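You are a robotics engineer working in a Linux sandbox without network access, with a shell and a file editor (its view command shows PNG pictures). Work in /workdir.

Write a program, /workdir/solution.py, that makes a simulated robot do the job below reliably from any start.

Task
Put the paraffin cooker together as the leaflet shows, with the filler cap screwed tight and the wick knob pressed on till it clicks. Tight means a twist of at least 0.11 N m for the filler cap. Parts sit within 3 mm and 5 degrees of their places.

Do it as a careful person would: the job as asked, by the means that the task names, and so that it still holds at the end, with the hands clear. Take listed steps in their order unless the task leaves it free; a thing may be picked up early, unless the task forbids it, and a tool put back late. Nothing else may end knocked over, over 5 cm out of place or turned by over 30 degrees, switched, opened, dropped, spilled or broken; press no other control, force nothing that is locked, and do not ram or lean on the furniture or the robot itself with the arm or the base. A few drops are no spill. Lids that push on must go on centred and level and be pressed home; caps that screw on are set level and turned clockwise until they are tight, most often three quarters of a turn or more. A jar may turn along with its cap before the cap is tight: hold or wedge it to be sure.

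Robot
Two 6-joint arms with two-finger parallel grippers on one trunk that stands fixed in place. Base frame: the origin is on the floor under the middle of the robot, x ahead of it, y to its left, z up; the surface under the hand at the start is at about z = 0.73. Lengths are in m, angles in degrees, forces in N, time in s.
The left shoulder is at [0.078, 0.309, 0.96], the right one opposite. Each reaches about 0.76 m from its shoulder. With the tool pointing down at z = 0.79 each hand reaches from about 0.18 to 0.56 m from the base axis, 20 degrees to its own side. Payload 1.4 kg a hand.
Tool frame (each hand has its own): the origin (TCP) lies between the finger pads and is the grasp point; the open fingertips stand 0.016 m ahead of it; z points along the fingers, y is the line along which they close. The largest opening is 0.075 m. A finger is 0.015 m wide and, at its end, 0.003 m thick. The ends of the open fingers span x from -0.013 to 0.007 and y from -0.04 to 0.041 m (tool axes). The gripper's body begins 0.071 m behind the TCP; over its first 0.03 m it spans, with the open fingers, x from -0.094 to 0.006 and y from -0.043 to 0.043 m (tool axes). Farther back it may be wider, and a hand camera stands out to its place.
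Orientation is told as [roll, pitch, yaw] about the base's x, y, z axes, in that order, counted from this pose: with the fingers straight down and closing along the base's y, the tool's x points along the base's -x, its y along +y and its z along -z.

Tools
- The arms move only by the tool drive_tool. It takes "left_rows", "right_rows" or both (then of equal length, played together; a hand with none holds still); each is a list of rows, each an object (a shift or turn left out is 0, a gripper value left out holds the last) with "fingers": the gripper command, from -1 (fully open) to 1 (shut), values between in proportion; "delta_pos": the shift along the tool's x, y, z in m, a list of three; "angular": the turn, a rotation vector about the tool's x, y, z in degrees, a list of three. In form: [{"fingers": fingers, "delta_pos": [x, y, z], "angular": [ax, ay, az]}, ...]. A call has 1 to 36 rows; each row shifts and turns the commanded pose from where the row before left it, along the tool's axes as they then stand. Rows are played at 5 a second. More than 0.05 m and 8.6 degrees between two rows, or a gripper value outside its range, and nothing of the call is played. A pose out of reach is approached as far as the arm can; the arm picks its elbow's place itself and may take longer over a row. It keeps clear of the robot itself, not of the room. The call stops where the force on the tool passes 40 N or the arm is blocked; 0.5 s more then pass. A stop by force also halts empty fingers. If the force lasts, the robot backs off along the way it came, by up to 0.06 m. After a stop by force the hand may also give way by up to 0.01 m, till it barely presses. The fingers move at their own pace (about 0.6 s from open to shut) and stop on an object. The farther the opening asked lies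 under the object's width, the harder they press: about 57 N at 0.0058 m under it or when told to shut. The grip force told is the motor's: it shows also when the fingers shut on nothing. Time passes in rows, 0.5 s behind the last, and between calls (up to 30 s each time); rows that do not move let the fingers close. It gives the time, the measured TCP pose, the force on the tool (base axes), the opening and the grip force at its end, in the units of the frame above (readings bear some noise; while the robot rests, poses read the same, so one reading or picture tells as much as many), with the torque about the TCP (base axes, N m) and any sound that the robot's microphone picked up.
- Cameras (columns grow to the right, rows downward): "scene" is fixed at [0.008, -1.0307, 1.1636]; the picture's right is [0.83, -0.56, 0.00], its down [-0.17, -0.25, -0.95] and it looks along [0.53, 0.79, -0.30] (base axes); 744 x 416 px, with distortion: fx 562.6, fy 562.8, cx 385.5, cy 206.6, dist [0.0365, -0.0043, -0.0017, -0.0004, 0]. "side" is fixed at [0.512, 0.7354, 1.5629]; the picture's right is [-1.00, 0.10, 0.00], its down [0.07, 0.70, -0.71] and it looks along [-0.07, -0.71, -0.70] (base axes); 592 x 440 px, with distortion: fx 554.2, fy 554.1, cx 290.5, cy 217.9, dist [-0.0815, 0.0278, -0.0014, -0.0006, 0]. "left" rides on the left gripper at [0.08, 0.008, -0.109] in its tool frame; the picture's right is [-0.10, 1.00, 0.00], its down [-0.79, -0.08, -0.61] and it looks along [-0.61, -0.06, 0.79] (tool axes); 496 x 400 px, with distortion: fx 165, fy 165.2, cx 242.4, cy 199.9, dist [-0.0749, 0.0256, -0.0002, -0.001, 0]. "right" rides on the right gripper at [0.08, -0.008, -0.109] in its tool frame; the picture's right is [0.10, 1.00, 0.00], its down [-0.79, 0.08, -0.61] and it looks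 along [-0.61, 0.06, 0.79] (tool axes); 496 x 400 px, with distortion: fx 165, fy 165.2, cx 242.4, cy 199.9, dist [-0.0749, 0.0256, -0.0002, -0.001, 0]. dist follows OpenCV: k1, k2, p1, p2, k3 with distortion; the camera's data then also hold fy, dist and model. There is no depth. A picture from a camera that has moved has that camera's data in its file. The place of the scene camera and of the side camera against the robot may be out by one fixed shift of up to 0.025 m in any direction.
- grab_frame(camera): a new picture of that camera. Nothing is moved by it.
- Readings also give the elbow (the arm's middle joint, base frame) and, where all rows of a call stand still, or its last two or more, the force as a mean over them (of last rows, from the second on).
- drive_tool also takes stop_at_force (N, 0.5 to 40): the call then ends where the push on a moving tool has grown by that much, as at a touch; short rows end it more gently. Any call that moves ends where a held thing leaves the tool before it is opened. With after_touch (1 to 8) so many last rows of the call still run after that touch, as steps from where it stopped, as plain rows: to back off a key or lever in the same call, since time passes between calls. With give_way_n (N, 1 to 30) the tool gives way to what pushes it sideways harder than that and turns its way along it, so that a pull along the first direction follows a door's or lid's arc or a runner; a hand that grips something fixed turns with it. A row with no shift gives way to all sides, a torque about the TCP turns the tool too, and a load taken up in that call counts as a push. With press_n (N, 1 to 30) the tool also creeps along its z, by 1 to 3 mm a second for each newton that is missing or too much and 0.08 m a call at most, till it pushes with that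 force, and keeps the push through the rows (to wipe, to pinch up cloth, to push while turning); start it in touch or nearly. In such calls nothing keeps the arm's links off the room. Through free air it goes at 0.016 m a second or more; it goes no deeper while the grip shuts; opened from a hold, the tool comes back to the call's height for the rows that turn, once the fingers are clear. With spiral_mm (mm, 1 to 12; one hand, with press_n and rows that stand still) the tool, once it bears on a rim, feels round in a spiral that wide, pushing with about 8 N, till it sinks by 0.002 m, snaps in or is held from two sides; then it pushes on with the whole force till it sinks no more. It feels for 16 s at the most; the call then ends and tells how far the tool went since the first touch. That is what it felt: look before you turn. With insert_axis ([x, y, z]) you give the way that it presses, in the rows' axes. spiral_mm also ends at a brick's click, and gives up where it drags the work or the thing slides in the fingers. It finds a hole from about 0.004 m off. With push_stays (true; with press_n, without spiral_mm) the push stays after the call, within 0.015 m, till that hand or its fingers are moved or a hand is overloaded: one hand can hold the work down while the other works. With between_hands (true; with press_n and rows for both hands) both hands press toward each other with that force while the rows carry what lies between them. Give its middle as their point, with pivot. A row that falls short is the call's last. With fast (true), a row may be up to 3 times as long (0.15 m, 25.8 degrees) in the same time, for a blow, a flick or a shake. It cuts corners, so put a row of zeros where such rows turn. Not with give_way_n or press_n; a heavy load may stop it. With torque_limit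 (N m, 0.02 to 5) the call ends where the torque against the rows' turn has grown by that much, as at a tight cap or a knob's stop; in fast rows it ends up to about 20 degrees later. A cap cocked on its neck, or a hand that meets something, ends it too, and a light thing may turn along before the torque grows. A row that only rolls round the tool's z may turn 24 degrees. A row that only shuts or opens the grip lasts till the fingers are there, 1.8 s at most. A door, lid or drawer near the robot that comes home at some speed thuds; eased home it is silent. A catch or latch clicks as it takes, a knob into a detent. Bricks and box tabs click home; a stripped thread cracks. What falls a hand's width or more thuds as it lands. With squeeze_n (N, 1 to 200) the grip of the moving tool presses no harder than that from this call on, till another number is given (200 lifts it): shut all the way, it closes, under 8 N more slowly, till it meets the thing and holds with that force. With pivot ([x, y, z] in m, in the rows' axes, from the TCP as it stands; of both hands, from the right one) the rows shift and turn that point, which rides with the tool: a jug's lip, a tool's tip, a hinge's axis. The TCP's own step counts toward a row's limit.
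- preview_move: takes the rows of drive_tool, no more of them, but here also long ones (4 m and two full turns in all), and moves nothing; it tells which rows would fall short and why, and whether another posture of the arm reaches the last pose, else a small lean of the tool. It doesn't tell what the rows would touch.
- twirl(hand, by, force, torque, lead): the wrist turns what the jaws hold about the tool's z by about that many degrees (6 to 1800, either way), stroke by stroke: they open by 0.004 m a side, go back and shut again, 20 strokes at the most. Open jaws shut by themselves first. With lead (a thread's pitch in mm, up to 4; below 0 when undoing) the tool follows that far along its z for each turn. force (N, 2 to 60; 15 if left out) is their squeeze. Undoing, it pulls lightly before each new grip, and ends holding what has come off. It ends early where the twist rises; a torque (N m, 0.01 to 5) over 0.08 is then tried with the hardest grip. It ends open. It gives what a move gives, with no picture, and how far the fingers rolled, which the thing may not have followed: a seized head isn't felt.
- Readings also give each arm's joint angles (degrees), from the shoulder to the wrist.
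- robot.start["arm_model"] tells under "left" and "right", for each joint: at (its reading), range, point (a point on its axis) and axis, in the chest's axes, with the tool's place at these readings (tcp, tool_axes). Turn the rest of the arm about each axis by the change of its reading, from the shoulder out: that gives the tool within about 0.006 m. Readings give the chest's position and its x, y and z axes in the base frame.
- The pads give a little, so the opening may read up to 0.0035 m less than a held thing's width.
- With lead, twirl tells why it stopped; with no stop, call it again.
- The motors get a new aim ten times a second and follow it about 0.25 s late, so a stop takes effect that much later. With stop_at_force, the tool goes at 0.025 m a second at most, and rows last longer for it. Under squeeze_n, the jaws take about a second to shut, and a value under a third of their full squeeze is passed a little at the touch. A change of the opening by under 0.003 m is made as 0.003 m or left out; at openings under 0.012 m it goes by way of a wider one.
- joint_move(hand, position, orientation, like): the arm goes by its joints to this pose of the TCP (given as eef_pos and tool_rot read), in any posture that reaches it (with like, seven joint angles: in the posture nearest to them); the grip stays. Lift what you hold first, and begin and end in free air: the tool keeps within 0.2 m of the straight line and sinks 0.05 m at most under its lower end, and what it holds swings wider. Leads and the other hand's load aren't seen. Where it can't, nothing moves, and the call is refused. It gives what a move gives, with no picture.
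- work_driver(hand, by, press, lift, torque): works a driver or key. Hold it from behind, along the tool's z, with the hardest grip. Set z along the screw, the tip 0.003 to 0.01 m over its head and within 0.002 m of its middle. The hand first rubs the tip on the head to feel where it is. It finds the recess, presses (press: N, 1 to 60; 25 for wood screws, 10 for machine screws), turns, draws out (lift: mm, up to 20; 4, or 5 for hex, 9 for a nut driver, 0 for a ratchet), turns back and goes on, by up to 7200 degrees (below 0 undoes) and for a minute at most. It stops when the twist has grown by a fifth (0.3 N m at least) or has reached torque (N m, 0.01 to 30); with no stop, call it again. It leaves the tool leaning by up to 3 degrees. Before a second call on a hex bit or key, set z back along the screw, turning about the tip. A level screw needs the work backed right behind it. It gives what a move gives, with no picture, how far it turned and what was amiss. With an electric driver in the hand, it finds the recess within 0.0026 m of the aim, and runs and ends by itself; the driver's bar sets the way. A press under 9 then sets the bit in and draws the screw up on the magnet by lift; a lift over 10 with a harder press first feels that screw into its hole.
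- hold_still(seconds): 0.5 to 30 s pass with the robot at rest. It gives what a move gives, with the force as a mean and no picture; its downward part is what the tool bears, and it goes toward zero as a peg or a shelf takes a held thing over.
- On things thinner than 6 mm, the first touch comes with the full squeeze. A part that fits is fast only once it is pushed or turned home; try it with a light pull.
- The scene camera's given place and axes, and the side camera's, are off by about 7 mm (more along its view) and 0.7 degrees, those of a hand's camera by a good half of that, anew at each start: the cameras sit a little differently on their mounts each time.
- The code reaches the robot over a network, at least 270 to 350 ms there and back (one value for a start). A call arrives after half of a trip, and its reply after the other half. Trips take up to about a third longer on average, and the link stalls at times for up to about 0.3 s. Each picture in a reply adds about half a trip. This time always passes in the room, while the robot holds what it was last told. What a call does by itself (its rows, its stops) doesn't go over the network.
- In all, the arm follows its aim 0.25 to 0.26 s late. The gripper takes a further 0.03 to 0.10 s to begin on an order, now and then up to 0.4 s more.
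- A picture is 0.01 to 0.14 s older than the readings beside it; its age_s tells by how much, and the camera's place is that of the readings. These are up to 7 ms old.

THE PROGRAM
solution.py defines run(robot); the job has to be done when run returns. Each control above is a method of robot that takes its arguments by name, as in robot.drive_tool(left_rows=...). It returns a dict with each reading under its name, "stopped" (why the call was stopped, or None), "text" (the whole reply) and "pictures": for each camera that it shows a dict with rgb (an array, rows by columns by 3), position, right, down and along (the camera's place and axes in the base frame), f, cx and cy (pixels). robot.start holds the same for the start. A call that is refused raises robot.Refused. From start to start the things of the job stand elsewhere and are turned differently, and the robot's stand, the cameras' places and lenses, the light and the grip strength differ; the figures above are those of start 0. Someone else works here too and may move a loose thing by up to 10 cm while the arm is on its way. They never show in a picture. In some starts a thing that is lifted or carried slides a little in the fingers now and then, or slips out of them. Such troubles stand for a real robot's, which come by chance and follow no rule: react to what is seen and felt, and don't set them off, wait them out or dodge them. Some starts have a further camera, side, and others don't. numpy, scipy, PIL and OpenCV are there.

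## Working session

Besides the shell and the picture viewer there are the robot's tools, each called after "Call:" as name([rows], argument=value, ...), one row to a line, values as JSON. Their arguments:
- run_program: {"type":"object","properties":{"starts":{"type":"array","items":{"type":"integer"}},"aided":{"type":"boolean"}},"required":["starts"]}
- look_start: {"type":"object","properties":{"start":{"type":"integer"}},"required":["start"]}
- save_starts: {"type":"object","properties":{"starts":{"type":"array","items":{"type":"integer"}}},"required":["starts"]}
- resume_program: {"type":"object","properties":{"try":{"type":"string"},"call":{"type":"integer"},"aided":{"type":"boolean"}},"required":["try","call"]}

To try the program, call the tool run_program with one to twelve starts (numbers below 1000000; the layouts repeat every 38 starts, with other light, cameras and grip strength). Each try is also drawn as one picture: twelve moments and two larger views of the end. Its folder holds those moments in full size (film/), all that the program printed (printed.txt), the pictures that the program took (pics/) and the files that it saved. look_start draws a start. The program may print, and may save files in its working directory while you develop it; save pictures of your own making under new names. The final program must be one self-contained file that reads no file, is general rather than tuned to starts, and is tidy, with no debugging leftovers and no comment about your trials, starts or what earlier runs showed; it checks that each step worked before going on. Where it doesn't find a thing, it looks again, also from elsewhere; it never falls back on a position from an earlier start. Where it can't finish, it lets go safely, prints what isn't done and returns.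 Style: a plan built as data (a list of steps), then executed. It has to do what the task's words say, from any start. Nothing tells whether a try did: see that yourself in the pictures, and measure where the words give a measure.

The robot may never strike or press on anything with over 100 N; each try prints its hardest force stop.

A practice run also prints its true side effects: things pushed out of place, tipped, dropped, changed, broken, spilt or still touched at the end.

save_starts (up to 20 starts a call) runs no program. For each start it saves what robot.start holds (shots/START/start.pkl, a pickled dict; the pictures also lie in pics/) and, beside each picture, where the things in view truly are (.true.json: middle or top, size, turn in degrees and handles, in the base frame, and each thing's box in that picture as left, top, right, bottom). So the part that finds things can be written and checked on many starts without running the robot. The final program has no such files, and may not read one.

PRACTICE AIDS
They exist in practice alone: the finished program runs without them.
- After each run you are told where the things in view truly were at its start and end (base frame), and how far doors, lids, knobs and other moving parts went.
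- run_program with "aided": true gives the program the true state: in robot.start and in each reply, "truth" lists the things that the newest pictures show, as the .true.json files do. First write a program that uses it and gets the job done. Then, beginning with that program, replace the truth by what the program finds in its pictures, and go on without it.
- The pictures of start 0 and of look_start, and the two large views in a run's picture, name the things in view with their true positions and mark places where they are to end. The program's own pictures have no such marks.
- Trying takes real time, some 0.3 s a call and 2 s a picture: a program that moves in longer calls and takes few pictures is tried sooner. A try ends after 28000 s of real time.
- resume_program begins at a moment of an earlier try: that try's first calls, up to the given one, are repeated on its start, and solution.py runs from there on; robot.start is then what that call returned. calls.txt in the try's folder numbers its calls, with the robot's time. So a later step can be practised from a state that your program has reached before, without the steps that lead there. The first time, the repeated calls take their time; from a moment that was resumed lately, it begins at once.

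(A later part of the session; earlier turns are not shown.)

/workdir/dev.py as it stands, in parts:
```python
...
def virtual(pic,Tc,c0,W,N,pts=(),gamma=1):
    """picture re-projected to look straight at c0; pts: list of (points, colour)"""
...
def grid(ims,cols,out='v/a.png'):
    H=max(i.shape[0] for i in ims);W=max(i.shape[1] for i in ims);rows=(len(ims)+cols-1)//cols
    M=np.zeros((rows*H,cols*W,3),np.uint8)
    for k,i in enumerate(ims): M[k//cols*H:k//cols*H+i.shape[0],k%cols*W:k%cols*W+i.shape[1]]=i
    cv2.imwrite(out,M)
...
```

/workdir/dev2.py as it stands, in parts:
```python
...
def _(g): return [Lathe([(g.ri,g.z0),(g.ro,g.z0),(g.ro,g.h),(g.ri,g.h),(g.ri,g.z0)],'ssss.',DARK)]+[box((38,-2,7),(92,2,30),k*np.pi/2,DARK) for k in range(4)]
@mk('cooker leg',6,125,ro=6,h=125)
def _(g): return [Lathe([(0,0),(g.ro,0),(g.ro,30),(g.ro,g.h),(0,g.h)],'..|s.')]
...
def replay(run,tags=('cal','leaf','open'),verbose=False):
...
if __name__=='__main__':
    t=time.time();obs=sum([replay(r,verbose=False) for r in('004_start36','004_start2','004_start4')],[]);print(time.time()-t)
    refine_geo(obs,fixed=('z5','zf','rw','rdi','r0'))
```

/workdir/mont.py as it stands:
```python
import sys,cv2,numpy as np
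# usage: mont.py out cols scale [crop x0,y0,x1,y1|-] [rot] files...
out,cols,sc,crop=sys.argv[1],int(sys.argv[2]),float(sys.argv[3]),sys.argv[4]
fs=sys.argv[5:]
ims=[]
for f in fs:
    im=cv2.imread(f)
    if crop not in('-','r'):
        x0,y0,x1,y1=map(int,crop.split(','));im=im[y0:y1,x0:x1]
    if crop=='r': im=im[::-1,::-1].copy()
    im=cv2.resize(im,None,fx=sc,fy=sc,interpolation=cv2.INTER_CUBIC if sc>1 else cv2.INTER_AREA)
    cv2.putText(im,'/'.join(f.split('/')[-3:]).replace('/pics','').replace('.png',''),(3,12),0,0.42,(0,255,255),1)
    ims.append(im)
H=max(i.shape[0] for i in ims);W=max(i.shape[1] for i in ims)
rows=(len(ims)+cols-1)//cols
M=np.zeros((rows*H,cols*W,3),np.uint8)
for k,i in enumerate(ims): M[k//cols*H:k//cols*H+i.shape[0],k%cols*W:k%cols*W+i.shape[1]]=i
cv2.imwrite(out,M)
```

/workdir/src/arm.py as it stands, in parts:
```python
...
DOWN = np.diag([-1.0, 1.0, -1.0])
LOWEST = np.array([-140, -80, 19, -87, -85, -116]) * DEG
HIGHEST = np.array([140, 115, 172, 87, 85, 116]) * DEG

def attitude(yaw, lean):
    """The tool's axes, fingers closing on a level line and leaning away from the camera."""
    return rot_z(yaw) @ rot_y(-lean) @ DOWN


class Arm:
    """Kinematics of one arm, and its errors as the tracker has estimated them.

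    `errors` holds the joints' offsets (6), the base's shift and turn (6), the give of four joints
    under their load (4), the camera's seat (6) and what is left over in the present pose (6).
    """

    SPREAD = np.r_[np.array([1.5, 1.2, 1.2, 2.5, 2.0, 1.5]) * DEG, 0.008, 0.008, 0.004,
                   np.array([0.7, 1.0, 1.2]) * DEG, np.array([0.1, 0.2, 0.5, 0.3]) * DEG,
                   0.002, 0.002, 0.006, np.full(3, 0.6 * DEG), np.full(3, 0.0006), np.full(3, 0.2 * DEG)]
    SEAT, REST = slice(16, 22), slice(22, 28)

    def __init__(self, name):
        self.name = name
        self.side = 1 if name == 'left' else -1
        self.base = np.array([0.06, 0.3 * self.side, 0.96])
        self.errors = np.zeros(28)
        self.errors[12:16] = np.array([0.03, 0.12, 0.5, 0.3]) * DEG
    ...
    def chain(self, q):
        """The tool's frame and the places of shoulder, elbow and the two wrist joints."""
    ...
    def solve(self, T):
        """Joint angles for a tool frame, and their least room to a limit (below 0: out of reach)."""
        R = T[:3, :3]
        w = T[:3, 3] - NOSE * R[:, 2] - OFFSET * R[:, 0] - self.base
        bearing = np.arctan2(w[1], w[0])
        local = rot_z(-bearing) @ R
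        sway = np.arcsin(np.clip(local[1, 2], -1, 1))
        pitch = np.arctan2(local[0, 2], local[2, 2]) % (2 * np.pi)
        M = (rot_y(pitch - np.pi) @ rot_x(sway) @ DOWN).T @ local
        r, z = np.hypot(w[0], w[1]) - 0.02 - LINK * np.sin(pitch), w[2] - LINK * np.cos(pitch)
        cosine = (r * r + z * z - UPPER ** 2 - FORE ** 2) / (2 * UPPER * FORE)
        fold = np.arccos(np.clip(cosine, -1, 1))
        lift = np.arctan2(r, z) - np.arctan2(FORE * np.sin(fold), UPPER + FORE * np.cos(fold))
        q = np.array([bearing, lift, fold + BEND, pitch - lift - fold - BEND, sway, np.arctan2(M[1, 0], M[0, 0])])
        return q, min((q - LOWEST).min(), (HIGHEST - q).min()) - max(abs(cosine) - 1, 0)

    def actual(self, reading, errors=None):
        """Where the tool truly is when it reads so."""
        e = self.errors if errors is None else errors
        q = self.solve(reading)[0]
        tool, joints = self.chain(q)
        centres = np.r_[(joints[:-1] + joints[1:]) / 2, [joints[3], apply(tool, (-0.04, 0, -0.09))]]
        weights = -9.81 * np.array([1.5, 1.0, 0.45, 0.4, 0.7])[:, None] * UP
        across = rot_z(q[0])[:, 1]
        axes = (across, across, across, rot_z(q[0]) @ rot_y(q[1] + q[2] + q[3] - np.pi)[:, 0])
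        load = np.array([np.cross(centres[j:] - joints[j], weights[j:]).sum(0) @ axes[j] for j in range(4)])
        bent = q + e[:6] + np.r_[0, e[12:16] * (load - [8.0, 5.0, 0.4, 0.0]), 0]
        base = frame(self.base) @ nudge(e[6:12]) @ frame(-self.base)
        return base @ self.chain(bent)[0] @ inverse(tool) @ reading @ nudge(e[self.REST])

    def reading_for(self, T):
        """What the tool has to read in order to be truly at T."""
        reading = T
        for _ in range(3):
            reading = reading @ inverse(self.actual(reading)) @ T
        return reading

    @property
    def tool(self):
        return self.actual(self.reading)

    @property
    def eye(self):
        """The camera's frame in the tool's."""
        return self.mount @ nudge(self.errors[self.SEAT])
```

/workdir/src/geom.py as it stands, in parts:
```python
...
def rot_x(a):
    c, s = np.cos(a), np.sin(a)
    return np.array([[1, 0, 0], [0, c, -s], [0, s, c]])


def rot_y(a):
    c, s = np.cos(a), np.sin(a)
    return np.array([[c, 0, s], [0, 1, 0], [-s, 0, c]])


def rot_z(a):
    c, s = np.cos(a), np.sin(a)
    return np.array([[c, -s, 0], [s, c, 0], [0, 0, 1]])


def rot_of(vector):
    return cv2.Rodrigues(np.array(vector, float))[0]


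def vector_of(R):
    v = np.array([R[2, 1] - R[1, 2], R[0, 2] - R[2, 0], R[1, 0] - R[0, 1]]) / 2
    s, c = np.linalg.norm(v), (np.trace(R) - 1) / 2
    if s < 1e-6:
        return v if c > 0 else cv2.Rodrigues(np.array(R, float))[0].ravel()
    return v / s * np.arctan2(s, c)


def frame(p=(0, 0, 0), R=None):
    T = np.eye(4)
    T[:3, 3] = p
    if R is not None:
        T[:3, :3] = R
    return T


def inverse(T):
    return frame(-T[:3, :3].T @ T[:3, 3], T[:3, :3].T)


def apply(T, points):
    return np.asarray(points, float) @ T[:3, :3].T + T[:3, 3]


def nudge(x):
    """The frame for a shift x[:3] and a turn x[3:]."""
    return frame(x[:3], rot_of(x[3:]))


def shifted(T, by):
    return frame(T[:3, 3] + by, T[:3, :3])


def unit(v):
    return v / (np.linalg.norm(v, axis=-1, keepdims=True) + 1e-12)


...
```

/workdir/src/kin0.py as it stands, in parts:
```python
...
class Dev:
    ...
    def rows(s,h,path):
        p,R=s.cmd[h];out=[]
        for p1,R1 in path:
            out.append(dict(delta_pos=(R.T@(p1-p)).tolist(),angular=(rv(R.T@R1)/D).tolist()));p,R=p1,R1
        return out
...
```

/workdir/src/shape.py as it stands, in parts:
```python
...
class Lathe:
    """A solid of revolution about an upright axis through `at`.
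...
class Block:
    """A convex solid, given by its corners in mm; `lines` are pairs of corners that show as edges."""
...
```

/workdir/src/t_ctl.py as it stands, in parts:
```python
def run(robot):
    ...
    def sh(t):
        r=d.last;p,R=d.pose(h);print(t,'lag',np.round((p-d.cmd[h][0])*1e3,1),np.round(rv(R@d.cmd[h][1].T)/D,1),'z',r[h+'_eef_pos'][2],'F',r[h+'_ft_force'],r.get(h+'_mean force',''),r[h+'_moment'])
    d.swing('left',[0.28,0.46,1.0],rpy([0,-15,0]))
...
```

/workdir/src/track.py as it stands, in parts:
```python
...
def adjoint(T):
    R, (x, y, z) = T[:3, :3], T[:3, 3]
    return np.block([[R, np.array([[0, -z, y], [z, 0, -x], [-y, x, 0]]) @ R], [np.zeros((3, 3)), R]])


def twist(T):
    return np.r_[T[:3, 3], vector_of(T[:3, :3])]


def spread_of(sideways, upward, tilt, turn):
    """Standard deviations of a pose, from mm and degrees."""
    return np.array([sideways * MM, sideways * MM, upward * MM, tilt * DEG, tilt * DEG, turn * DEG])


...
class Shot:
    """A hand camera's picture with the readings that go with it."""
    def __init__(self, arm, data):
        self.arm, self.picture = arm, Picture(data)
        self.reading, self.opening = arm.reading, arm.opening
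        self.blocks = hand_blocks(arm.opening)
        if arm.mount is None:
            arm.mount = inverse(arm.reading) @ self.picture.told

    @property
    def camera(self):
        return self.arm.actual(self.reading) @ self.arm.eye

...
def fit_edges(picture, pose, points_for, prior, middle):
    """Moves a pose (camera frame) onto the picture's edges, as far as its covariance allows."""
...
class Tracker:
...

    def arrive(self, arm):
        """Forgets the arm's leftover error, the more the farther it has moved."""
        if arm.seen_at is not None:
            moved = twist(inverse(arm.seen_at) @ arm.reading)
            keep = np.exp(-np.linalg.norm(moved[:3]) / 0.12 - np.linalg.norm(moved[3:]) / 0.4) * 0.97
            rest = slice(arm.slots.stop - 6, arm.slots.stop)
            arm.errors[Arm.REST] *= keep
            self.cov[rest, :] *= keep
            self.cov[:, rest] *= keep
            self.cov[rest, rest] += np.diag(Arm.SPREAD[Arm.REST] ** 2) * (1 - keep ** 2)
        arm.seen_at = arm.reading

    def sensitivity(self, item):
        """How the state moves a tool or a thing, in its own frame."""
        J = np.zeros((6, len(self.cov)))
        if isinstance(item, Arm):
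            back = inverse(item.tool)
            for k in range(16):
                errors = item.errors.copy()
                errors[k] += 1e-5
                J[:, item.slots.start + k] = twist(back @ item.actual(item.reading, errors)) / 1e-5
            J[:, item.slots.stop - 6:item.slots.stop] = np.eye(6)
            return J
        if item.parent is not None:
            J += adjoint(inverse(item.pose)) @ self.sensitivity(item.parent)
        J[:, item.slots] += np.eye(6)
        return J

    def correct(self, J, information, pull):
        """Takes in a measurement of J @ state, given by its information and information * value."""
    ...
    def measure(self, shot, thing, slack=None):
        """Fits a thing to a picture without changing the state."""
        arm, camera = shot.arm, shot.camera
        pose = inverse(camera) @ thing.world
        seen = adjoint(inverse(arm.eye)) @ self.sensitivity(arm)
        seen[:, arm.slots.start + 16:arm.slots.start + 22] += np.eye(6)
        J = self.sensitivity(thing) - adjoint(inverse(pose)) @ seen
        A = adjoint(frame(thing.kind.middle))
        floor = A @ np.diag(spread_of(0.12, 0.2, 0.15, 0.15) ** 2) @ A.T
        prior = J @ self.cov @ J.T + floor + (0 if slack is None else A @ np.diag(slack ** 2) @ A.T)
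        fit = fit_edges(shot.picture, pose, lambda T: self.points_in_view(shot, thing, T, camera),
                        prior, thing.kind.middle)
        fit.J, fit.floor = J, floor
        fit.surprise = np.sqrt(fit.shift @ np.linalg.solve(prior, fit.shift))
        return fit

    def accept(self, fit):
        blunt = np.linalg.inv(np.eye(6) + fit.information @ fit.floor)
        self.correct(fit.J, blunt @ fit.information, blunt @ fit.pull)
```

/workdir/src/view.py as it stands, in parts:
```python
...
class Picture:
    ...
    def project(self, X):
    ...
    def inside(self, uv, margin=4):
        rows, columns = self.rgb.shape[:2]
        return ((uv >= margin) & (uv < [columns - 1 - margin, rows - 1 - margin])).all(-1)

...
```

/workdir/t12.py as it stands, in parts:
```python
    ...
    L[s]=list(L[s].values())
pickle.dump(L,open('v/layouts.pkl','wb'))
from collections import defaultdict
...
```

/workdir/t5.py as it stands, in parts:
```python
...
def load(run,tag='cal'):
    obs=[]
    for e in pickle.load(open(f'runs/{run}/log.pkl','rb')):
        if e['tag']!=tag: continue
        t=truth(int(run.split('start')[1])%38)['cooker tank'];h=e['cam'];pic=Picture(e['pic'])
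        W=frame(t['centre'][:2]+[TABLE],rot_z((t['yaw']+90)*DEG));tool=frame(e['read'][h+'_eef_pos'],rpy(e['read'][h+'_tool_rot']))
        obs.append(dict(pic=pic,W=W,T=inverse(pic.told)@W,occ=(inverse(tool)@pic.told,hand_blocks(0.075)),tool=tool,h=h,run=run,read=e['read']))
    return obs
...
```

```bash
cd /workdir; python3 - <<'E'
import pickle
st=pickle.load(open('shots/0/start.pkl','rb'));p=st['pictures']['left'];print(p['position'].tolist(),p['right'].tolist())
L=pickle.load(open('runs/004_start2/log.pkl','rb'));p=L[3]['pic'];print(p['position'].tolist(),p['right'].tolist(),L[3]['read']['text'])
E
python3 mont.py v/a.png 3 1.5 r runs/004_start2/pics/0{46,48,51,53,55,58}_left.png 2>&1 | tail -1; ls runs/004_start2/pics/*left.png | tr '\n' ' '
```

```text
[0.1993, 0.4463, 1.0752] [0.0949, 0.9955, 0.0091]
[0.4184, -0.1207, 1.0311] [-0.8201, 0.5719, -0.0161] time: 12.9
left_eef_pos: [0.2782, 0.4587, 0.9993]
left_tool_rot: [0.0, -14.9, 0.2]
left_ft_force: [1.0, 0.3, -0.4]
left_moment: [0.0, 0.01, -0.01]
left_opening: 0.0749
left_grasp_force: 0.1
left_joint angles: [-36.1, -3.8, 0.0, 102.9, 68.7, 81.3, -35.0]
left_elbow: [0.0621, 0.3017, 1.223]
right_eef_pos: [0.4777, -0.0378, 0.9423]
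right_tool_rot: [0.4, -13.2, 49.6]
right_ft_force: [-1.7, -1.3, -1.2]
right_moment: [0.05, -0.16, 0.01]
right_opening: 0.0749
right_grasp_force: 0.1
right_joint angles: [32.2, 59.7, 0.0, 22.3, 85.5, 85.7, -17.0]
right_elbow: [0.27, -0.1678, 1.0931]
right hand out of reach, approached as far as the arm can: row 5 (row 5: joint 4 at its end (1 is at the shoulder); short by 0.011 m and 2.0 degrees)
right joints allow a turn about the tool's z of: [140.0, -100.0]
chest position: [0.0002, 0.0002, 0.96]
chest axes: [[1.0, 0.0, -0.0001], [0.0, 1.0, 0.0], [0.0001, 0.0, 1.0]]
TypeError: 'NoneType' object is not subscriptable
runs/004_start2/pics/000_left.png runs/004_start2/pics/044_left.png runs/004_start2/pics/047_left.png runs/004_start2/pics/049_left.png runs/004_start2/pics/051_left.png runs/004_start2/pics/054_left.png runs/004_start2/pics/056_left.png runs/004_start2/pics/058_left.png runs/004_start2/pics/061_left.png runs/004_start2/pics/063_left.png runs/004_start2/pics/065_left.png runs/004_start2/pics/068_left.png runs/004_start2/pics/070_left.png runs/004_start2/pics/073_left.png runs/004_start2/pics/075_left.png runs/004_start2/pics/078_left.png runs/004_start2/pics/080_left.png 
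```

```bash
cd /workdir; cat > t13.py <<'E'
from dev2 import *
ims=[]
for run in('004_start36','004_start2','004_start4'):
    obs=replay(run);s=int(run.split('start')[1])
    legs=sorted(t['centre'] for t in pickle.load(open('v/layouts.pkl','rb'))[s] if t['name']=='cooker leg')
    c=np.mean(legs,0);c[2]=0.76
    def sc(o):
        X=apply(inverse(o['cam']),c);uv=o['pic'].project(X);return np.linalg.norm(X)+(not o['pic'].inside(uv,40))+(uv[1]>200 and abs(uv[0]-245)<150)
    obs.sort(key=sc)
    P=np.array([(x,y,z) for x in(-.09,.09) for y in(-.02,.02) for z in(0,.03)])+[c[0],c[1],.73]
    for o in obs[:3]: ims.append(virtual(o['pic'],o['cam'],c,.28,520,[(P,(0,0,255))],.8))
grid(ims,3)
E
python3 t13.py >/dev/null
```

```text
(no output)
```

View /workdir/v/a.png

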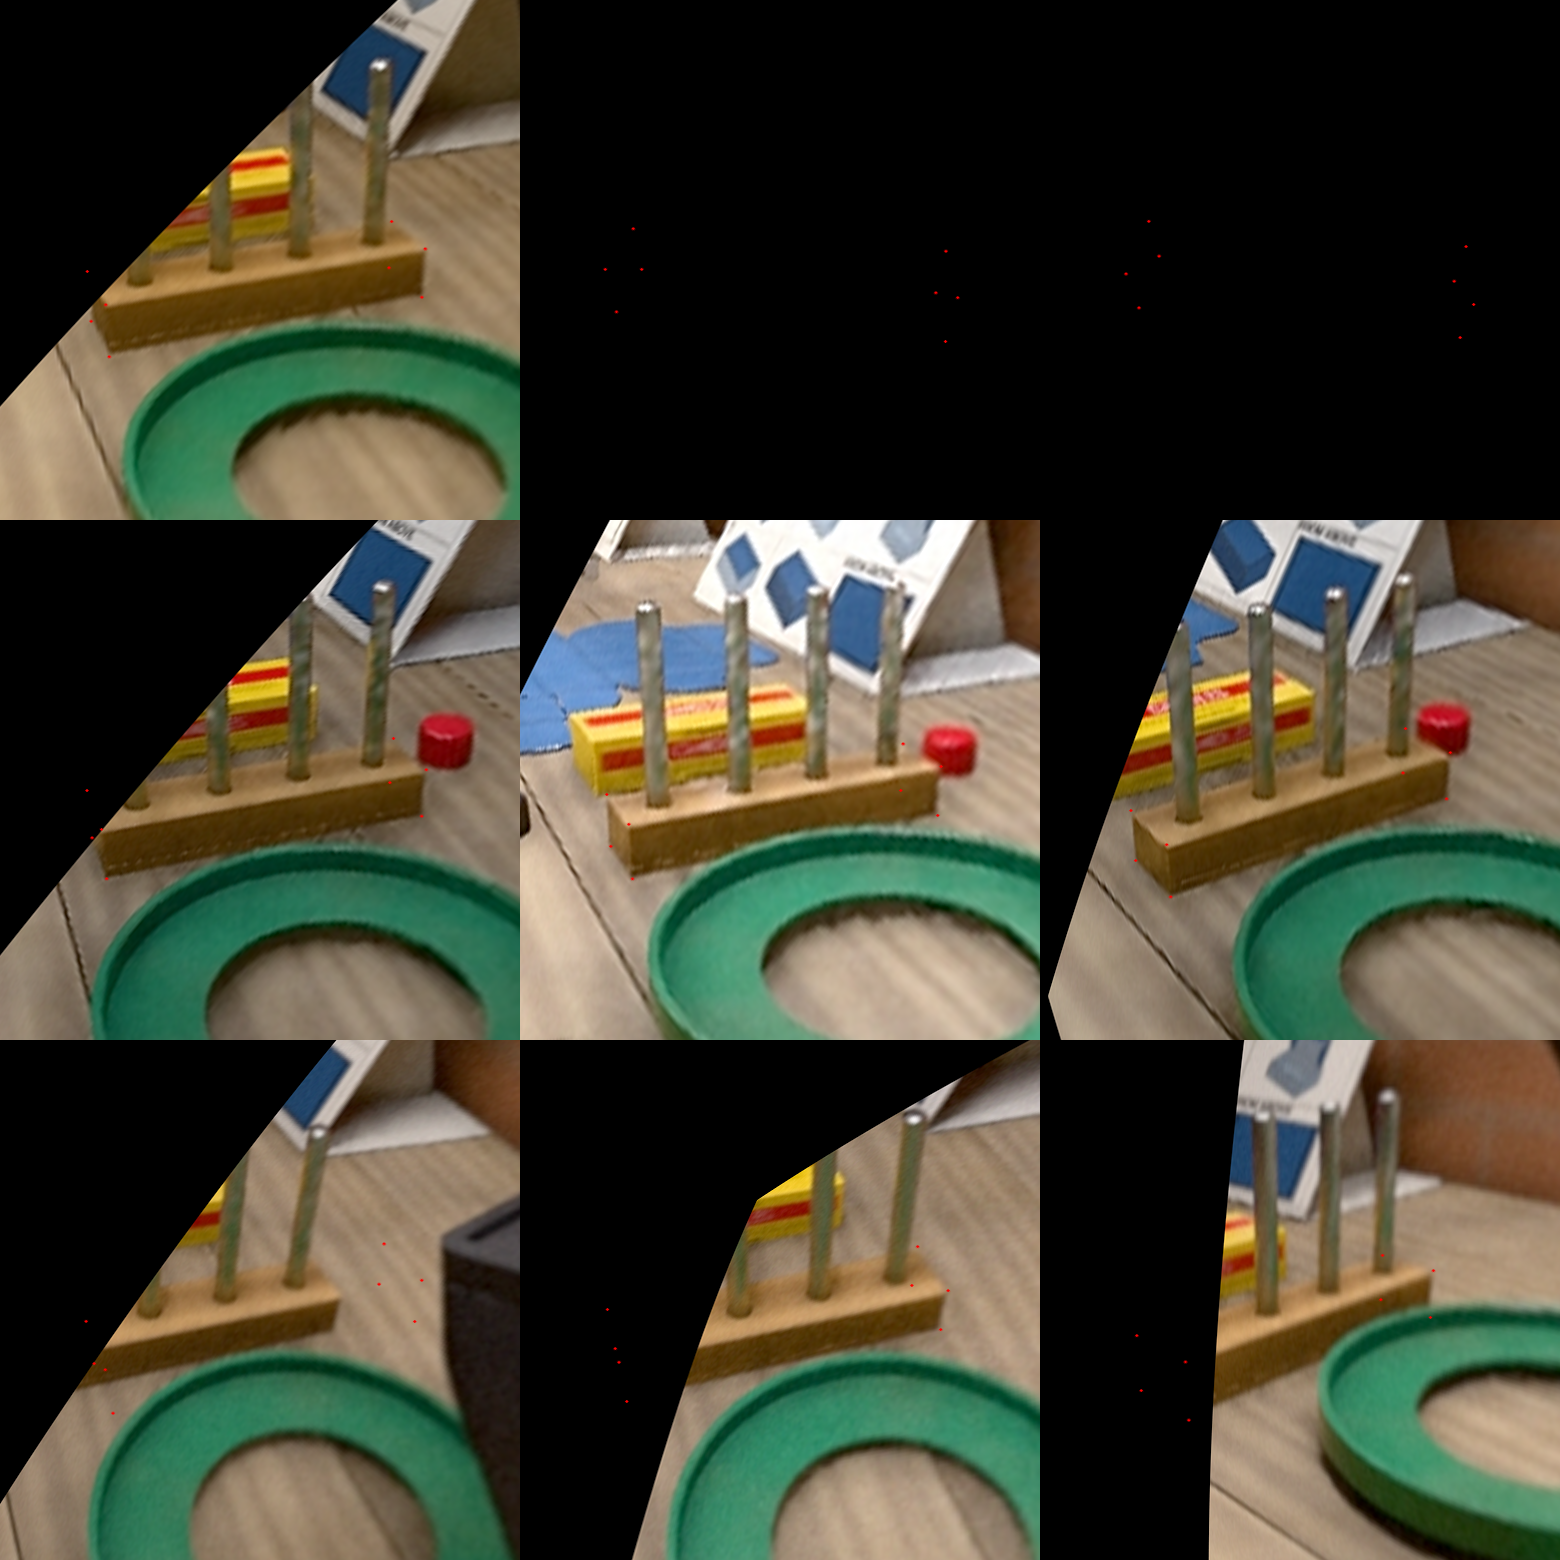

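```bash
cd /workdir; cat > src/hand.py <<'E'
# --------------------------------------------------------------------------- the hand's shape

WIDEST = 0.075
# Cuts through a finger, in mm in the tool frame: z, least x, thickness.
FINGER = np.array([(16, -11, 3), (0, -24, 6), (-20, -37, 11), (-40, -57, 19), (-59, -92, 25), (-71, -92, 25)])
FINGER_FRONT = 7
PINCH = np.array([-1.0, 0.0, 6.0]) * MM


def hand_blocks(opening):
    """Convex pieces of the gripper in the tool frame, for telling what it hides."""
    blocks = [box((-94, -45, -101), (8, 45, -60), shows=False),
              box((-80, -31, -230), (-13, 31, -101), shows=False)]
    for side in (-1, 1):
        for pair in zip(FINGER, FINGER[1:]):
            blocks.append(Block([(x, side * (opening / MM / 2 + y), z) for z, back, thick in pair
                                 for x in (back, FINGER_FRONT) for y in (0, thick)]))
    return blocks


def hand_balls(opening):
    """Balls (x, y, z, radius) that fill the fingers, the gripper's body, the wrist and the camera."""
    balls = []
    for z in (14.5, 11, 7, 2, -4, -11, -19, -28, -38, -50, -62):
        back, thick = (np.interp(-z, -FINGER[:, 0], FINGER[:, k]) for k in (1, 2))
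        r = thick / 2
        for x in np.linspace(back + r, FINGER_FRONT - r, int(np.clip((FINGER_FRONT - back) / thick, 2, 4))):
            balls += [(x, side * (opening / MM / 2 + r), z, r) for side in (-1, 1)]
    balls += [(x, y, z, 15) for x in (-81, -56, -31, -6) for y in (-32, 0, 32) for z in (-74, -89)]
    balls += [(-46, 0, z, 37) for z in (-120, -150, -180, -210)]
    balls += [(x, 0, -122, 10) for x in (10, 30, 50)] + [(87, y, -118, 17) for y in (-8, 8)]
    return np.array(balls, float) * MM


def finger_edges():
    """Points on the outline of the open fingers, as the hand's camera sees it."""
    heights = np.array([16.4, 8, 0, -10, -20, -30, -40])
    inner = np.c_[[-10.5, -18.3, -24.1, -30.2, -36.4, -42.6], np.full(6, 39.1), heights[:6]]
    outer = np.c_[[5.7, 5.7, 6.1, 5.9, 6.7, 6.4, 6.9], [40.8, 42.3, 43.5, 45.2, 48.3, 53.1, 56.5], heights]
    rows = []
    for side in (-1, 1):
        for line, outward in ((inner * [1, side, 1], -side), (outer * [1, side, 1], side)):
            for a, b in zip(line, line[1:]):
                rows += [np.r_[(a + t * (b - a)) * MM, unit(b - a), 0, outward, 0, DARK] for t in (0.25, 0.75)]
        rows.append(np.r_[np.array([5.7, 40 * side, 16.4]) * MM, 0, 1, 0, 0, 0, 1, DARK])
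    return np.array(rows)


E
cat > src/parts.py <<'E'
# --------------------------------------------------------------------------- the parts

class Grip:
    """A way to hold a part; lengths in mm.

    The fingers, `width` apart, reach down to `tip` over the part's foot. They pinch at `ahead` and
    `aside` of its axis, seen along the hand's heading, and stand off by `gap` while they are open.
    """

    def __init__(self, width, tip, gap=9, ahead=0, aside=0, square=False):
        self.width, self.tip = width * MM, tip * MM
        self.opening = min((width + 2 * gap) * MM, WIDEST)
        self.offset = np.array([ahead, aside, 0]) * MM
        self.square = square

    def tool(self, foot, yaw, lean):
        """The tool's frame for this grip on an upright part."""
        R = attitude(yaw, lean)
        corners = np.array([(FINGER_FRONT, 0, 16), (FINGER[0, 1], 0, 16)]) * MM
        height = self.tip - ((corners - PINCH) @ R[2]).min()
        return frame(foot + rot_z(yaw) @ self.offset + height * UP - R @ PINCH, R)


class Kind:
    """What one sort of thing looks like, what room it takes and how it is held.

    `bulk` lists upright rings (x, y, inner radius, outer radius, foot, top) and `slabs` boxes
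    (least corner, greatest corner), in mm. `keyed` things repeat only every quarter turn.
    """

    def __init__(self, radius, height, solids, bulk=None, slabs=(), grips=(), keyed=False):
        self.radius, self.height = radius * MM, height * MM
        self.solids, self.grips, self.keyed = solids, grips, keyed
        self.middle = UP * self.height / 2
        self.size = np.hypot(self.radius, self.height / 2) * 1.05
        rings = [(0, 0, 0, radius, 0, height)] if bulk is None else bulk
        rows = [(x, y, (z0 + z1) / 2, (r1 - r0) / 2 if r0 else r1, 1e4, (z1 - z0) / 2, (r1 + r0) / 2 if r0 else 0)
                for x, y, r0, r1, z0, z1 in rings]
        rows += [(*np.add(low, high) / 2, *np.subtract(high, low) / 2, -1) for low, high in slabs]
        self.bulk = np.array(rows, float) * MM
        count = int(np.clip(radius / 2.5, 6, 28))
        a = np.arange(count) * 2 * np.pi / count
        self.balls = np.array([(self.radius * np.cos(b), self.radius * np.sin(b), z, 0) for b in a
                               for z in np.linspace(0, self.height, 2 + int(height / 40))])


def tube(inner, outer, height, tint=ANY):
    return Lathe([(inner, 0), (outer, 0), (outer, height), (inner, height), (inner, 0)], '.Scc.', tint)


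def puck(radius, height, tint):
    return Lathe([(0, 0), (radius, 0), (radius, height), (0, height)], '.Ss.', tint)


NECK, SPINDLE = (0, 76.9), (-76.9, 0)
SOCKETS = [(56.55 * x, 56.55 * y) for x in (1, -1) for y in (1, -1)]
RACK_HOLES = [(x, 0) for x in (-67.5, -22.5, 22.5, 67.5)]

TANK = Kind(99, 86, [
    Lathe([(0, 0), (88, 0), (95.8, 6), (99.2, 22), (97.3, 41.6), (92.7, 51.4), (50, 53), (50, 64.5)],
          '..ssss..', GREEN),
    Lathe([(50, 64.5), (54.8, 64.5), (54.8, 74.8), (52, 74.8), (52, 68), (26.5, 68), (26.5, 73.5), (23.6, 73.5),
           (23.6, 52), (17.9, 52), (17.9, 72.2), (13.2, 72.2), (13.2, 82.7), (0, 82.7)], '..c....c..c.s.'),
    Lathe([(12.4, 50), (12.4, 78.4), (9.4, 78.4), (9.4, 50)], '|cc.', ANY, NECK),
    Lathe([(6.6, 50), (6.6, 70.3), (2.2, 70.3), (2.2, 86), (0, 86)], '|c|s.', ANY, SPINDLE),
    *(Lathe([(9.6, 50), (9.6, 75), (6.3, 75), (6.3, 50)], '|cc.', ANY, at) for at in SOCKETS)],
    bulk=[(0, 0, 0, 99, 0, 53), (0, 0, 0, 55, 0, 75), (0, 0, 0, 14, 0, 83), (*NECK, 0, 12.5, 0, 79),
          (*SPINDLE, 0, 6.6, 0, 86), *((*at, 0, 9.6, 0, 75) for at in SOCKETS)], keyed=True)
STRAINER = Kind(12, 32, [Lathe([(0, 0), (8.2, 0), (8.2, 22), (11.9, 22), (11.9, 32), (6.5, 32), (6.5, 3), (0, 3)],
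                               '.S.Scc..')], grips=[Grip(24, 22.5)])
KNOB = Kind(15, 19, [puck(15, 19, ANY)], grips=[Grip(30, 4)])
CAP = Kind(17, 23, [puck(17, 23, RED)], grips=[Grip(34, 5)])
CARRIER = Kind(22.6, 38, [Lathe([(18.2, 0), (22.6, 0), (22.6, 23), (22.6, 38), (18.2, 38), (18.2, 0)], '.SCcc.')],
               grips=[Grip(45, 21)])
INNER_TUBE = Kind(18, 85, [tube(14.6, 17.8, 85)], grips=[Grip(36, 50)])
OUTER_TUBE = Kind(30, 84, [tube(26.8, 29.9, 84)], grips=[Grip(60, 52)])
JACKET = Kind(50, 94, [tube(47.5, 49.6, 94)], bulk=[(0, 0, 47, 50, 0, 94)],
              grips=[Grip(3, 72, gap=6, aside=y) for y in (-48.5, 48.5)])
SPREADER = Kind(24, 27, [Lathe([(0, 0), (13, 0), (13, 10.4), (23.5, 10.4), (23.5, 12.4), (5.9, 12.4), (5.9, 26.5),
                                (0, 26.5)], '...ss|c.')],
                bulk=[(0, 0, 0, 24, 0, 12.5), (0, 0, 0, 6, 0, 27)], grips=[Grip(12, 15)])
LEG = Kind(6, 125, [Lathe([(0, 0), (4, 0), (6, 2), (6, 123), (4, 125), (0, 125)], '.sS.s.')],
           grips=[Grip(12, 98)])
TOP = Kind(99, 28, [Lathe([(55.7, 11.6), (98.5, 11.6), (98.5, 28.5), (96, 28.5), (96, 15), (55.7, 15), (55.7, 11.6)],
                          'sSs..s.', GREEN)],
           bulk=[(0, 0, 55, 99, 0, 15), (0, 0, 95, 99, 0, 28)],
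           grips=[Grip(44, 4, aside=y) for y in (-77, 77)], keyed=True)
POT_STAND = Kind(92.5, 30, [Lathe([(84.5, 0), (92.5, 0), (92.5, 7), (84.5, 7), (84.5, 0)], 'ssss.', DARK),
                            *(box((38, -2, 7), (92, 2, 30), k * np.pi / 2, DARK) for k in range(4))],
                 bulk=[(0, 0, 84, 92.5, 0, 7)],
                 slabs=[((38, -2, 0), (92, 2, 30)), ((-92, -2, 0), (-38, 2, 30)),
                        ((-2, 38, 0), (2, 92, 30)), ((-2, -92, 0), (2, -38, 30))],
                 grips=[Grip(4, 8, ahead=x, square=True) for x in (-55, 50)], keyed=True)
RACK = Kind(92, 28, [box((-89, -17, 0), (89, 17, 28))], bulk=[], slabs=[((-90, -18, 0), (90, 18, 29))], keyed=True)


E
python3 - <<'E'
s=open('/workdir/src/arm.py').read()
s=s.replace("0.008, 0.008, 0.004,","0.013, 0.006, 0.003,")
s=s.replace("0.002, 0.002, 0.006, np.full(3, 0.6 * DEG)","0.0025, 0.003, 0.006, np.full(3, 0.4 * DEG)")
s=s.replace("""LOWEST = np.array([-140, -80, 19, -87, -85, -116]) * DEG
HIGHEST = np.array([140, 115, 172, 87, 85, 116]) * DEG""","""LOWEST = np.array([-140, -80, 22, -85, -84, -113]) * DEG
HIGHEST = np.array([140, 115, 170, 85, 84, 113]) * DEG""")
s=s.replace("""        return q, min((q - LOWEST).min(), (HIGHEST - q).min()) - max(abs(cosine) - 1, 0)
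""","""        return q, self.room(q) - max(abs(cosine) - 1, 0) * 10

    @staticmethod
    def room(q):
        \"\"\"The least angle to a joint's limit; near full stretch the elbow's counts for less.\"\"\"
        return min(((q - LOWEST) * [1, 1, 0.3, 1, 1, 1]).min(), (HIGHEST - q).min())

    def footing(self, errors):
        return frame(self.base) @ nudge(errors[6:12]) @ frame(-self.base)
""")
s=s.replace("""        base = frame(self.base) @ nudge(e[6:12]) @ frame(-self.base)
        return base @ self.chain(bent)[0]""","""        return self.footing(e) @ self.chain(bent)[0]""")
s=s.replace("""    @property
    def tool(self):""","""    def posture(self, T):
        \"\"\"Roughly the joint readings that put the tool truly at T, and their room to the limits.\"\"\"
        q, room = self.solve(inverse(self.footing(self.errors)) @ T)
        q = q - self.errors[:6]
        return q, room if room < -5 * DEG else min(self.room(q), room + 5 * DEG)

    def balls(self, q, load):
        \"\"\"Balls that fill the forearm and `load` (given in the tool frame) at these joint readings.\"\"\"
        tool, joints = self.chain(q + self.errors[:6])
        links = [joints[1], (joints[1] + joints[2]) / 2, joints[2], joints[3]]
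        places = apply(self.footing(self.errors), np.r_[apply(tool, load[:, :3]), links])
        return np.c_[places, np.r_[load[:, 3], np.full(4, 0.045)]]

    @property
    def tool(self):""")
open('/workdir/src/arm.py','w').write(s)
E
```

```text
(no output)
```

```bash
cd /workdir; cat > src/motion.py <<'E'
# --------------------------------------------------------------------------- moving

class Trouble(Exception):
    """A step did not go as it should."""


class Room:
    """The things that are in a hand's way, as they stand now."""

    # The robot's own stand and the feet of its arms.
    STAND = Kind(1, 1, [], bulk=[(60, y, 0, 50, 0, 270) for y in (-300, 300)],
                 slabs=[((-120, -400, 0), (110, 400, 175))])

    def __init__(self, things):
        placed = [(thing.world, thing.kind) for thing in things] + [(frame(TABLE * UP), self.STAND)]
        back = np.array([inverse(T) for T, kind in placed for _ in kind.bulk])
        bulk = np.concatenate([kind.bulk for _, kind in placed])
        self.turn, self.shift = back[:, :3, :3], (back[:, :3, 3] - bulk[:, :3])[..., None]
        self.half, self.ring = bulk[:, 3:6, None], bulk[:, 6:]

    def clearance(self, balls):
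        P = self.turn @ balls[:, :3].T + self.shift
        P[:, 0] = np.where(self.ring >= 0, np.hypot(P[:, 0], P[:, 1]) - self.ring, P[:, 0])
        d = np.abs(P) - self.half
        gaps = np.sqrt((np.maximum(d, 0) ** 2).sum(1)) + np.minimum(d.max(1), 0)
        return (np.minimum(gaps.min(0), balls[:, 2] - TABLE + 0.006) - balls[:, 3]).min()


def between(A, B, t):
    return frame(A[:3, 3] + t * (B[:3, 3] - A[:3, 3]), A[:3, :3] @ rot_of(t * vector_of(A[:3, :3].T @ B[:3, :3])))


def span(A, B):
    """The shift and the turn from one frame to another."""
    step = twist(inverse(A) @ B)
    return np.linalg.norm(step[:3]), np.linalg.norm(step[3:])


def eased(count):
    t = np.arange(1, count + 1) / count
    return t * t * (3 - 2 * t)


class Hand(Arm):
    """An arm that can be moved. `command` is the pose that its motors are believed to aim at."""

    def __init__(self, robot, name):
        super().__init__(name)
        self.robot, self.held, self.heard = robot, None, ''
        self.note(robot.start)
        self.command, self.trust = self.reading, 1

    def note(self, reply):
        roll, pitch, yaw = np.array(reply[self.name + '_tool_rot']) * DEG
        self.reading = frame(reply[self.name + '_eef_pos'], rot_z(yaw) @ rot_y(pitch) @ rot_x(roll) @ DOWN)
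        self.opening = reply[self.name + '_opening']
        self.force = np.array(reply.get(self.name + '_mean force', reply[self.name + '_ft_force']))
        self.moment = np.array(reply[self.name + '_moment'])

    def shoot(self):
        return Shot(self, self.robot.grab_frame(camera=self.name)['pictures'][self.name])

    @property
    def lag(self):
        """How far the tool is held back from its command; about 2 N push it back by 1 mm."""
        return self.reading[:3, 3] - self.command[:3, 3]

    @property
    def load(self):
        """Balls that fill the hand and what it holds, in the tool frame."""
        balls = hand_balls(self.opening)
        if self.held is not None:
            part = self.held.kind.balls
            balls = np.r_[balls, np.c_[apply(self.held.pose, part[:, :3]), part[:, 3]]]
        return balls

    def play(self, poses, opening=None, **options):
        """Commands the poses one by one; tells whether it got through them all."""
        self.heard = ''
        for first in range(0, len(poses), 36):
            chain = [self.command, *poses[first:first + 36]]
            steps = [twist(inverse(a) @ b) for a, b in zip(chain, chain[1:])]
            rows = [{'delta_pos': s[:3].tolist(), 'angular': (s[3:] / DEG).tolist()} for s in steps]
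            if opening is not None:
                rows[0]['fingers'] = float(np.clip(1 - 2 * opening / WIDEST, -1, 1))
            reply = self.robot.drive_tool(**{self.name + '_rows': rows}, **options)
            self.note(reply)
            self.heard += reply['text']
            self.command = chain[-1]
            cut_short = bool(reply['stopped']) or 'out of reach' in reply['text']
            if cut_short or 'press_n' in options:
                self.command, self.trust = self.reading, 0
            if cut_short:
                return False
        return True

    def rest(self):
        """In free air the tool stands at its command, so the belief about that is corrected."""
        if np.linalg.norm(self.lag) > 0.003:
            self.trust = 0
        self.command = between(self.command, self.reading, 1 / (self.trust + 1))
        self.trust = min(self.trust + 1, 5)

    def jaws(self, opening, **options):
        self.play([self.command] * 4, opening, **options)

    def slide(self, goal, step=0.012, **options):
        """Takes the command along a straight line."""
        shift, turn = span(self.command, goal)
        count = int(1.5 * max(shift / step, turn / (5 * DEG))) + 1
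        return self.play([between(self.command, goal, t) for t in eased(count)], **options)

    def glide(self, T, step=0.012, **options):
        """Takes the tool along a straight line through free air, till it is truly at T."""
        goal = self.reading_for(T)
        done = self.slide(goal, step, **options)
        if done:
            self.rest()
            if span(self.reading, goal)[0] > 0.0025:
                done = self.slide(goal, step, **options)
        return done

    def sweep(self, postures):
        """Goes through these joint readings, halting at each."""
        poses, q = [], self.solve(self.command)[0]
        for goal in postures:
            count = 2
            while True:
                leg = [self.chain(q + t * (goal - q))[0] for t in np.r_[0, eased(count)]]
                worst = max(max(shift / 0.04, turn / (8 * DEG)) for shift, turn in map(span, leg, leg[1:]))
                if worst < 1:
                    break
                count = int(count * worst) + 1
            poses, q = poses + leg[1:] + leg[-1:], goal
        done = self.play(poses[:-1])
        if done:
            self.rest()
        return done

    def raised(self, T, height):
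        """A posture with the tool lifted to this height; it leans or draws back if it has to."""
        p, R = T[:3, 3], T[:3, :3]
        outward = unit((p - self.base) * [1, 1, 0])
        for back, lean in ((0, 0), (0, 10), (0.03, 0), (0.03, 10), (0.03, 20), (0.07, 20), (0.12, 30)):
            q, room = self.posture(frame(np.r_[p[:2], max(height, p[2])] - back * outward,
                                         rot_of(np.cross(outward, UP) * lean * DEG) @ R))
            if room > 1 * DEG:
                return q
        return None

    def leeway(self, room, route, load):
        """By how much a route keeps clearer of the room than it has to."""
        ends = [self.balls(q, load) for q in (route[0], route[-1])]
        allowed = [min(room.clearance(balls) - 0.003, 0.02) for balls in ends]
        least = np.inf
        for a, b in zip(route, route[1:]):
            count = int(np.abs(self.balls(a, load) - self.balls(b, load)).max() / 0.012) + 2
            for t in np.arange(1, count + 1) / count:
                balls = self.balls(a + t * (b - a), load)
                need = min(0.025, *(gap + 0.2 * np.abs(balls - end).max() for gap, end in zip(allowed, ends)))
                least = min(least, room.clearance(balls) - need)
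                if least < -0.012:
                    return least
        return least

    def route(self, room, start, goal, load):
        """The postures of a low way between two postures that keeps clear of the room."""
        A, B = (self.footing(self.errors) @ self.chain(q + self.errors[:6])[0] for q in (start, goal))
        home = self.posture(frame(self.base + (0.3, 0, 0.09), attitude(0, 40 * DEG)))[0]
        routes = [[]]
        for height in np.arange(min(A[2, 3], B[2, 3]) + 0.03, 1.13, 0.03):
            up, down = self.raised(A, height), self.raised(B, height)
            if up is not None and down is not None:
                routes.append([up] * bool(height > A[2, 3]) + [down] * bool(height > B[2, 3]))
        routes += [[*way[:1], home, *way[-1:]] for way in routes[::-2]]
        best, most = None, -0.012
        for way in routes:
            leeway = self.leeway(room, [start, *way, goal], load)
            if leeway > most:
                best, most = [*way, goal], leeway
            if leeway >= 0:
                break
        if best is None:
            raise Trouble(f'the {self.name} hand finds no clear way')
        return best

    def travel(self, room, T):
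        start, (goal, reach) = self.solve(self.command)[0], self.solve(self.reading_for(T))
        if reach < -2 * DEG:
            raise Trouble(f'the {self.name} hand does not reach that far')
        if not self.sweep(self.route(room, start, goal, self.load)) and span(self.tool, T)[0] > 0.008:
            raise Trouble(f'the {self.name} hand was stopped on its way')

    def strain(self, room, T, rises, load):
        """How awkward it is to stand at T and to rise from there; infinite if it can't be done."""
        postures = []
        for rise in rises:
            postures.append(self.posture(shifted(T, rise * UP)))
            if postures[-1][1] < 2 * DEG:
                return np.inf
        reach = min(r for _, r in postures) / DEG
        gap = min(room.clearance(self.balls(q, load)) for q, _ in postures) / MM
        if gap < 1.5:
            return np.inf
        q = postures[0][0]
        return 8 / reach + 10 / min(gap, 25) + 0.3 * q[4] ** 2 + 0.15 * q[5] ** 2


E
python3 - <<'E'
s=open('/workdir/src/track.py').read()
s=s.replace("""        self.reading, self.opening = arm.reading, arm.opening
        self.blocks = hand_blocks(arm.opening)
        if arm.mount is None:
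            arm.mount = inverse(arm.reading) @ self.picture.told
""","""        if arm.mount is None:
            arm.mount = inverse(arm.reading) @ self.picture.told
        self.reading = arm.reading = self.picture.told @ inverse(arm.mount)
        self.blocks = hand_blocks(arm.opening)
""")
s=s.replace("""    def sensitivity(self, item):
        \"\"\"How the state moves a tool or a thing, in its own frame.\"\"\"""","""    def sensitivity(self, item, reading=None):
        \"\"\"How the state moves a tool or a thing, in its own frame.\"\"\"""")
s=s.replace("""            back = inverse(item.tool)
""","""            reading = item.reading if reading is None else reading
            back = inverse(item.actual(reading))
""")
s=s.replace("item.actual(item.reading, errors)","item.actual(reading, errors)")
s=s.replace("@ self.sensitivity(arm)\n","@ self.sensitivity(arm, shot.reading)\n")
s=s.replace("""    def arrive(self, arm):
        \"\"\"Forgets the arm's leftover error, the more the farther it has moved.\"\"\"
        if arm.seen_at is not None:
            moved = twist(inverse(arm.seen_at) @ arm.reading)
""","""    def arrive(self, arm, reading):
        \"\"\"Forgets the arm's leftover error, the more the farther it has moved.\"\"\"
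        if arm.seen_at is not None:
            moved = twist(inverse(arm.seen_at) @ reading)
""")
s=s.replace("arm.seen_at = arm.reading","arm.seen_at = reading")
s=s.rstrip()+'''

    def constrain(self, thing, rows, values, spreads):
        """Takes in that `rows` of a small change to the thing's pose have these values."""
        J = np.zeros((len(rows), len(self.cov)))
        J[:, thing.slots] = rows
        self.correct(J, np.diag(1 / np.square(spreads)), np.divide(values, np.square(spreads)))

    def seat_camera(self, shot):
        """Learns how the camera sits on the hand from the outline of the open fingers."""
        arm, E = shot.arm, finger_edges()
        J = np.zeros((6, len(self.cov)))
        J[:, arm.slots.start + 16:arm.slots.start + 22] = -adjoint(arm.eye)
        floor = np.diag(spread_of(0.5, 0.7, 0.3, 0.3) ** 2)
        fit = fit_edges(shot.picture, inverse(arm.eye), lambda T: E, J @ self.cov @ J.T + floor, np.zeros(3))
        fit.J, fit.floor = J, floor
        if fit.quality > 0.5:
            self.accept(fit)
        return fit.quality > 0.5


'''
open('/workdir/src/track.py','w').write(s)
E
```

```text
(no output)
```

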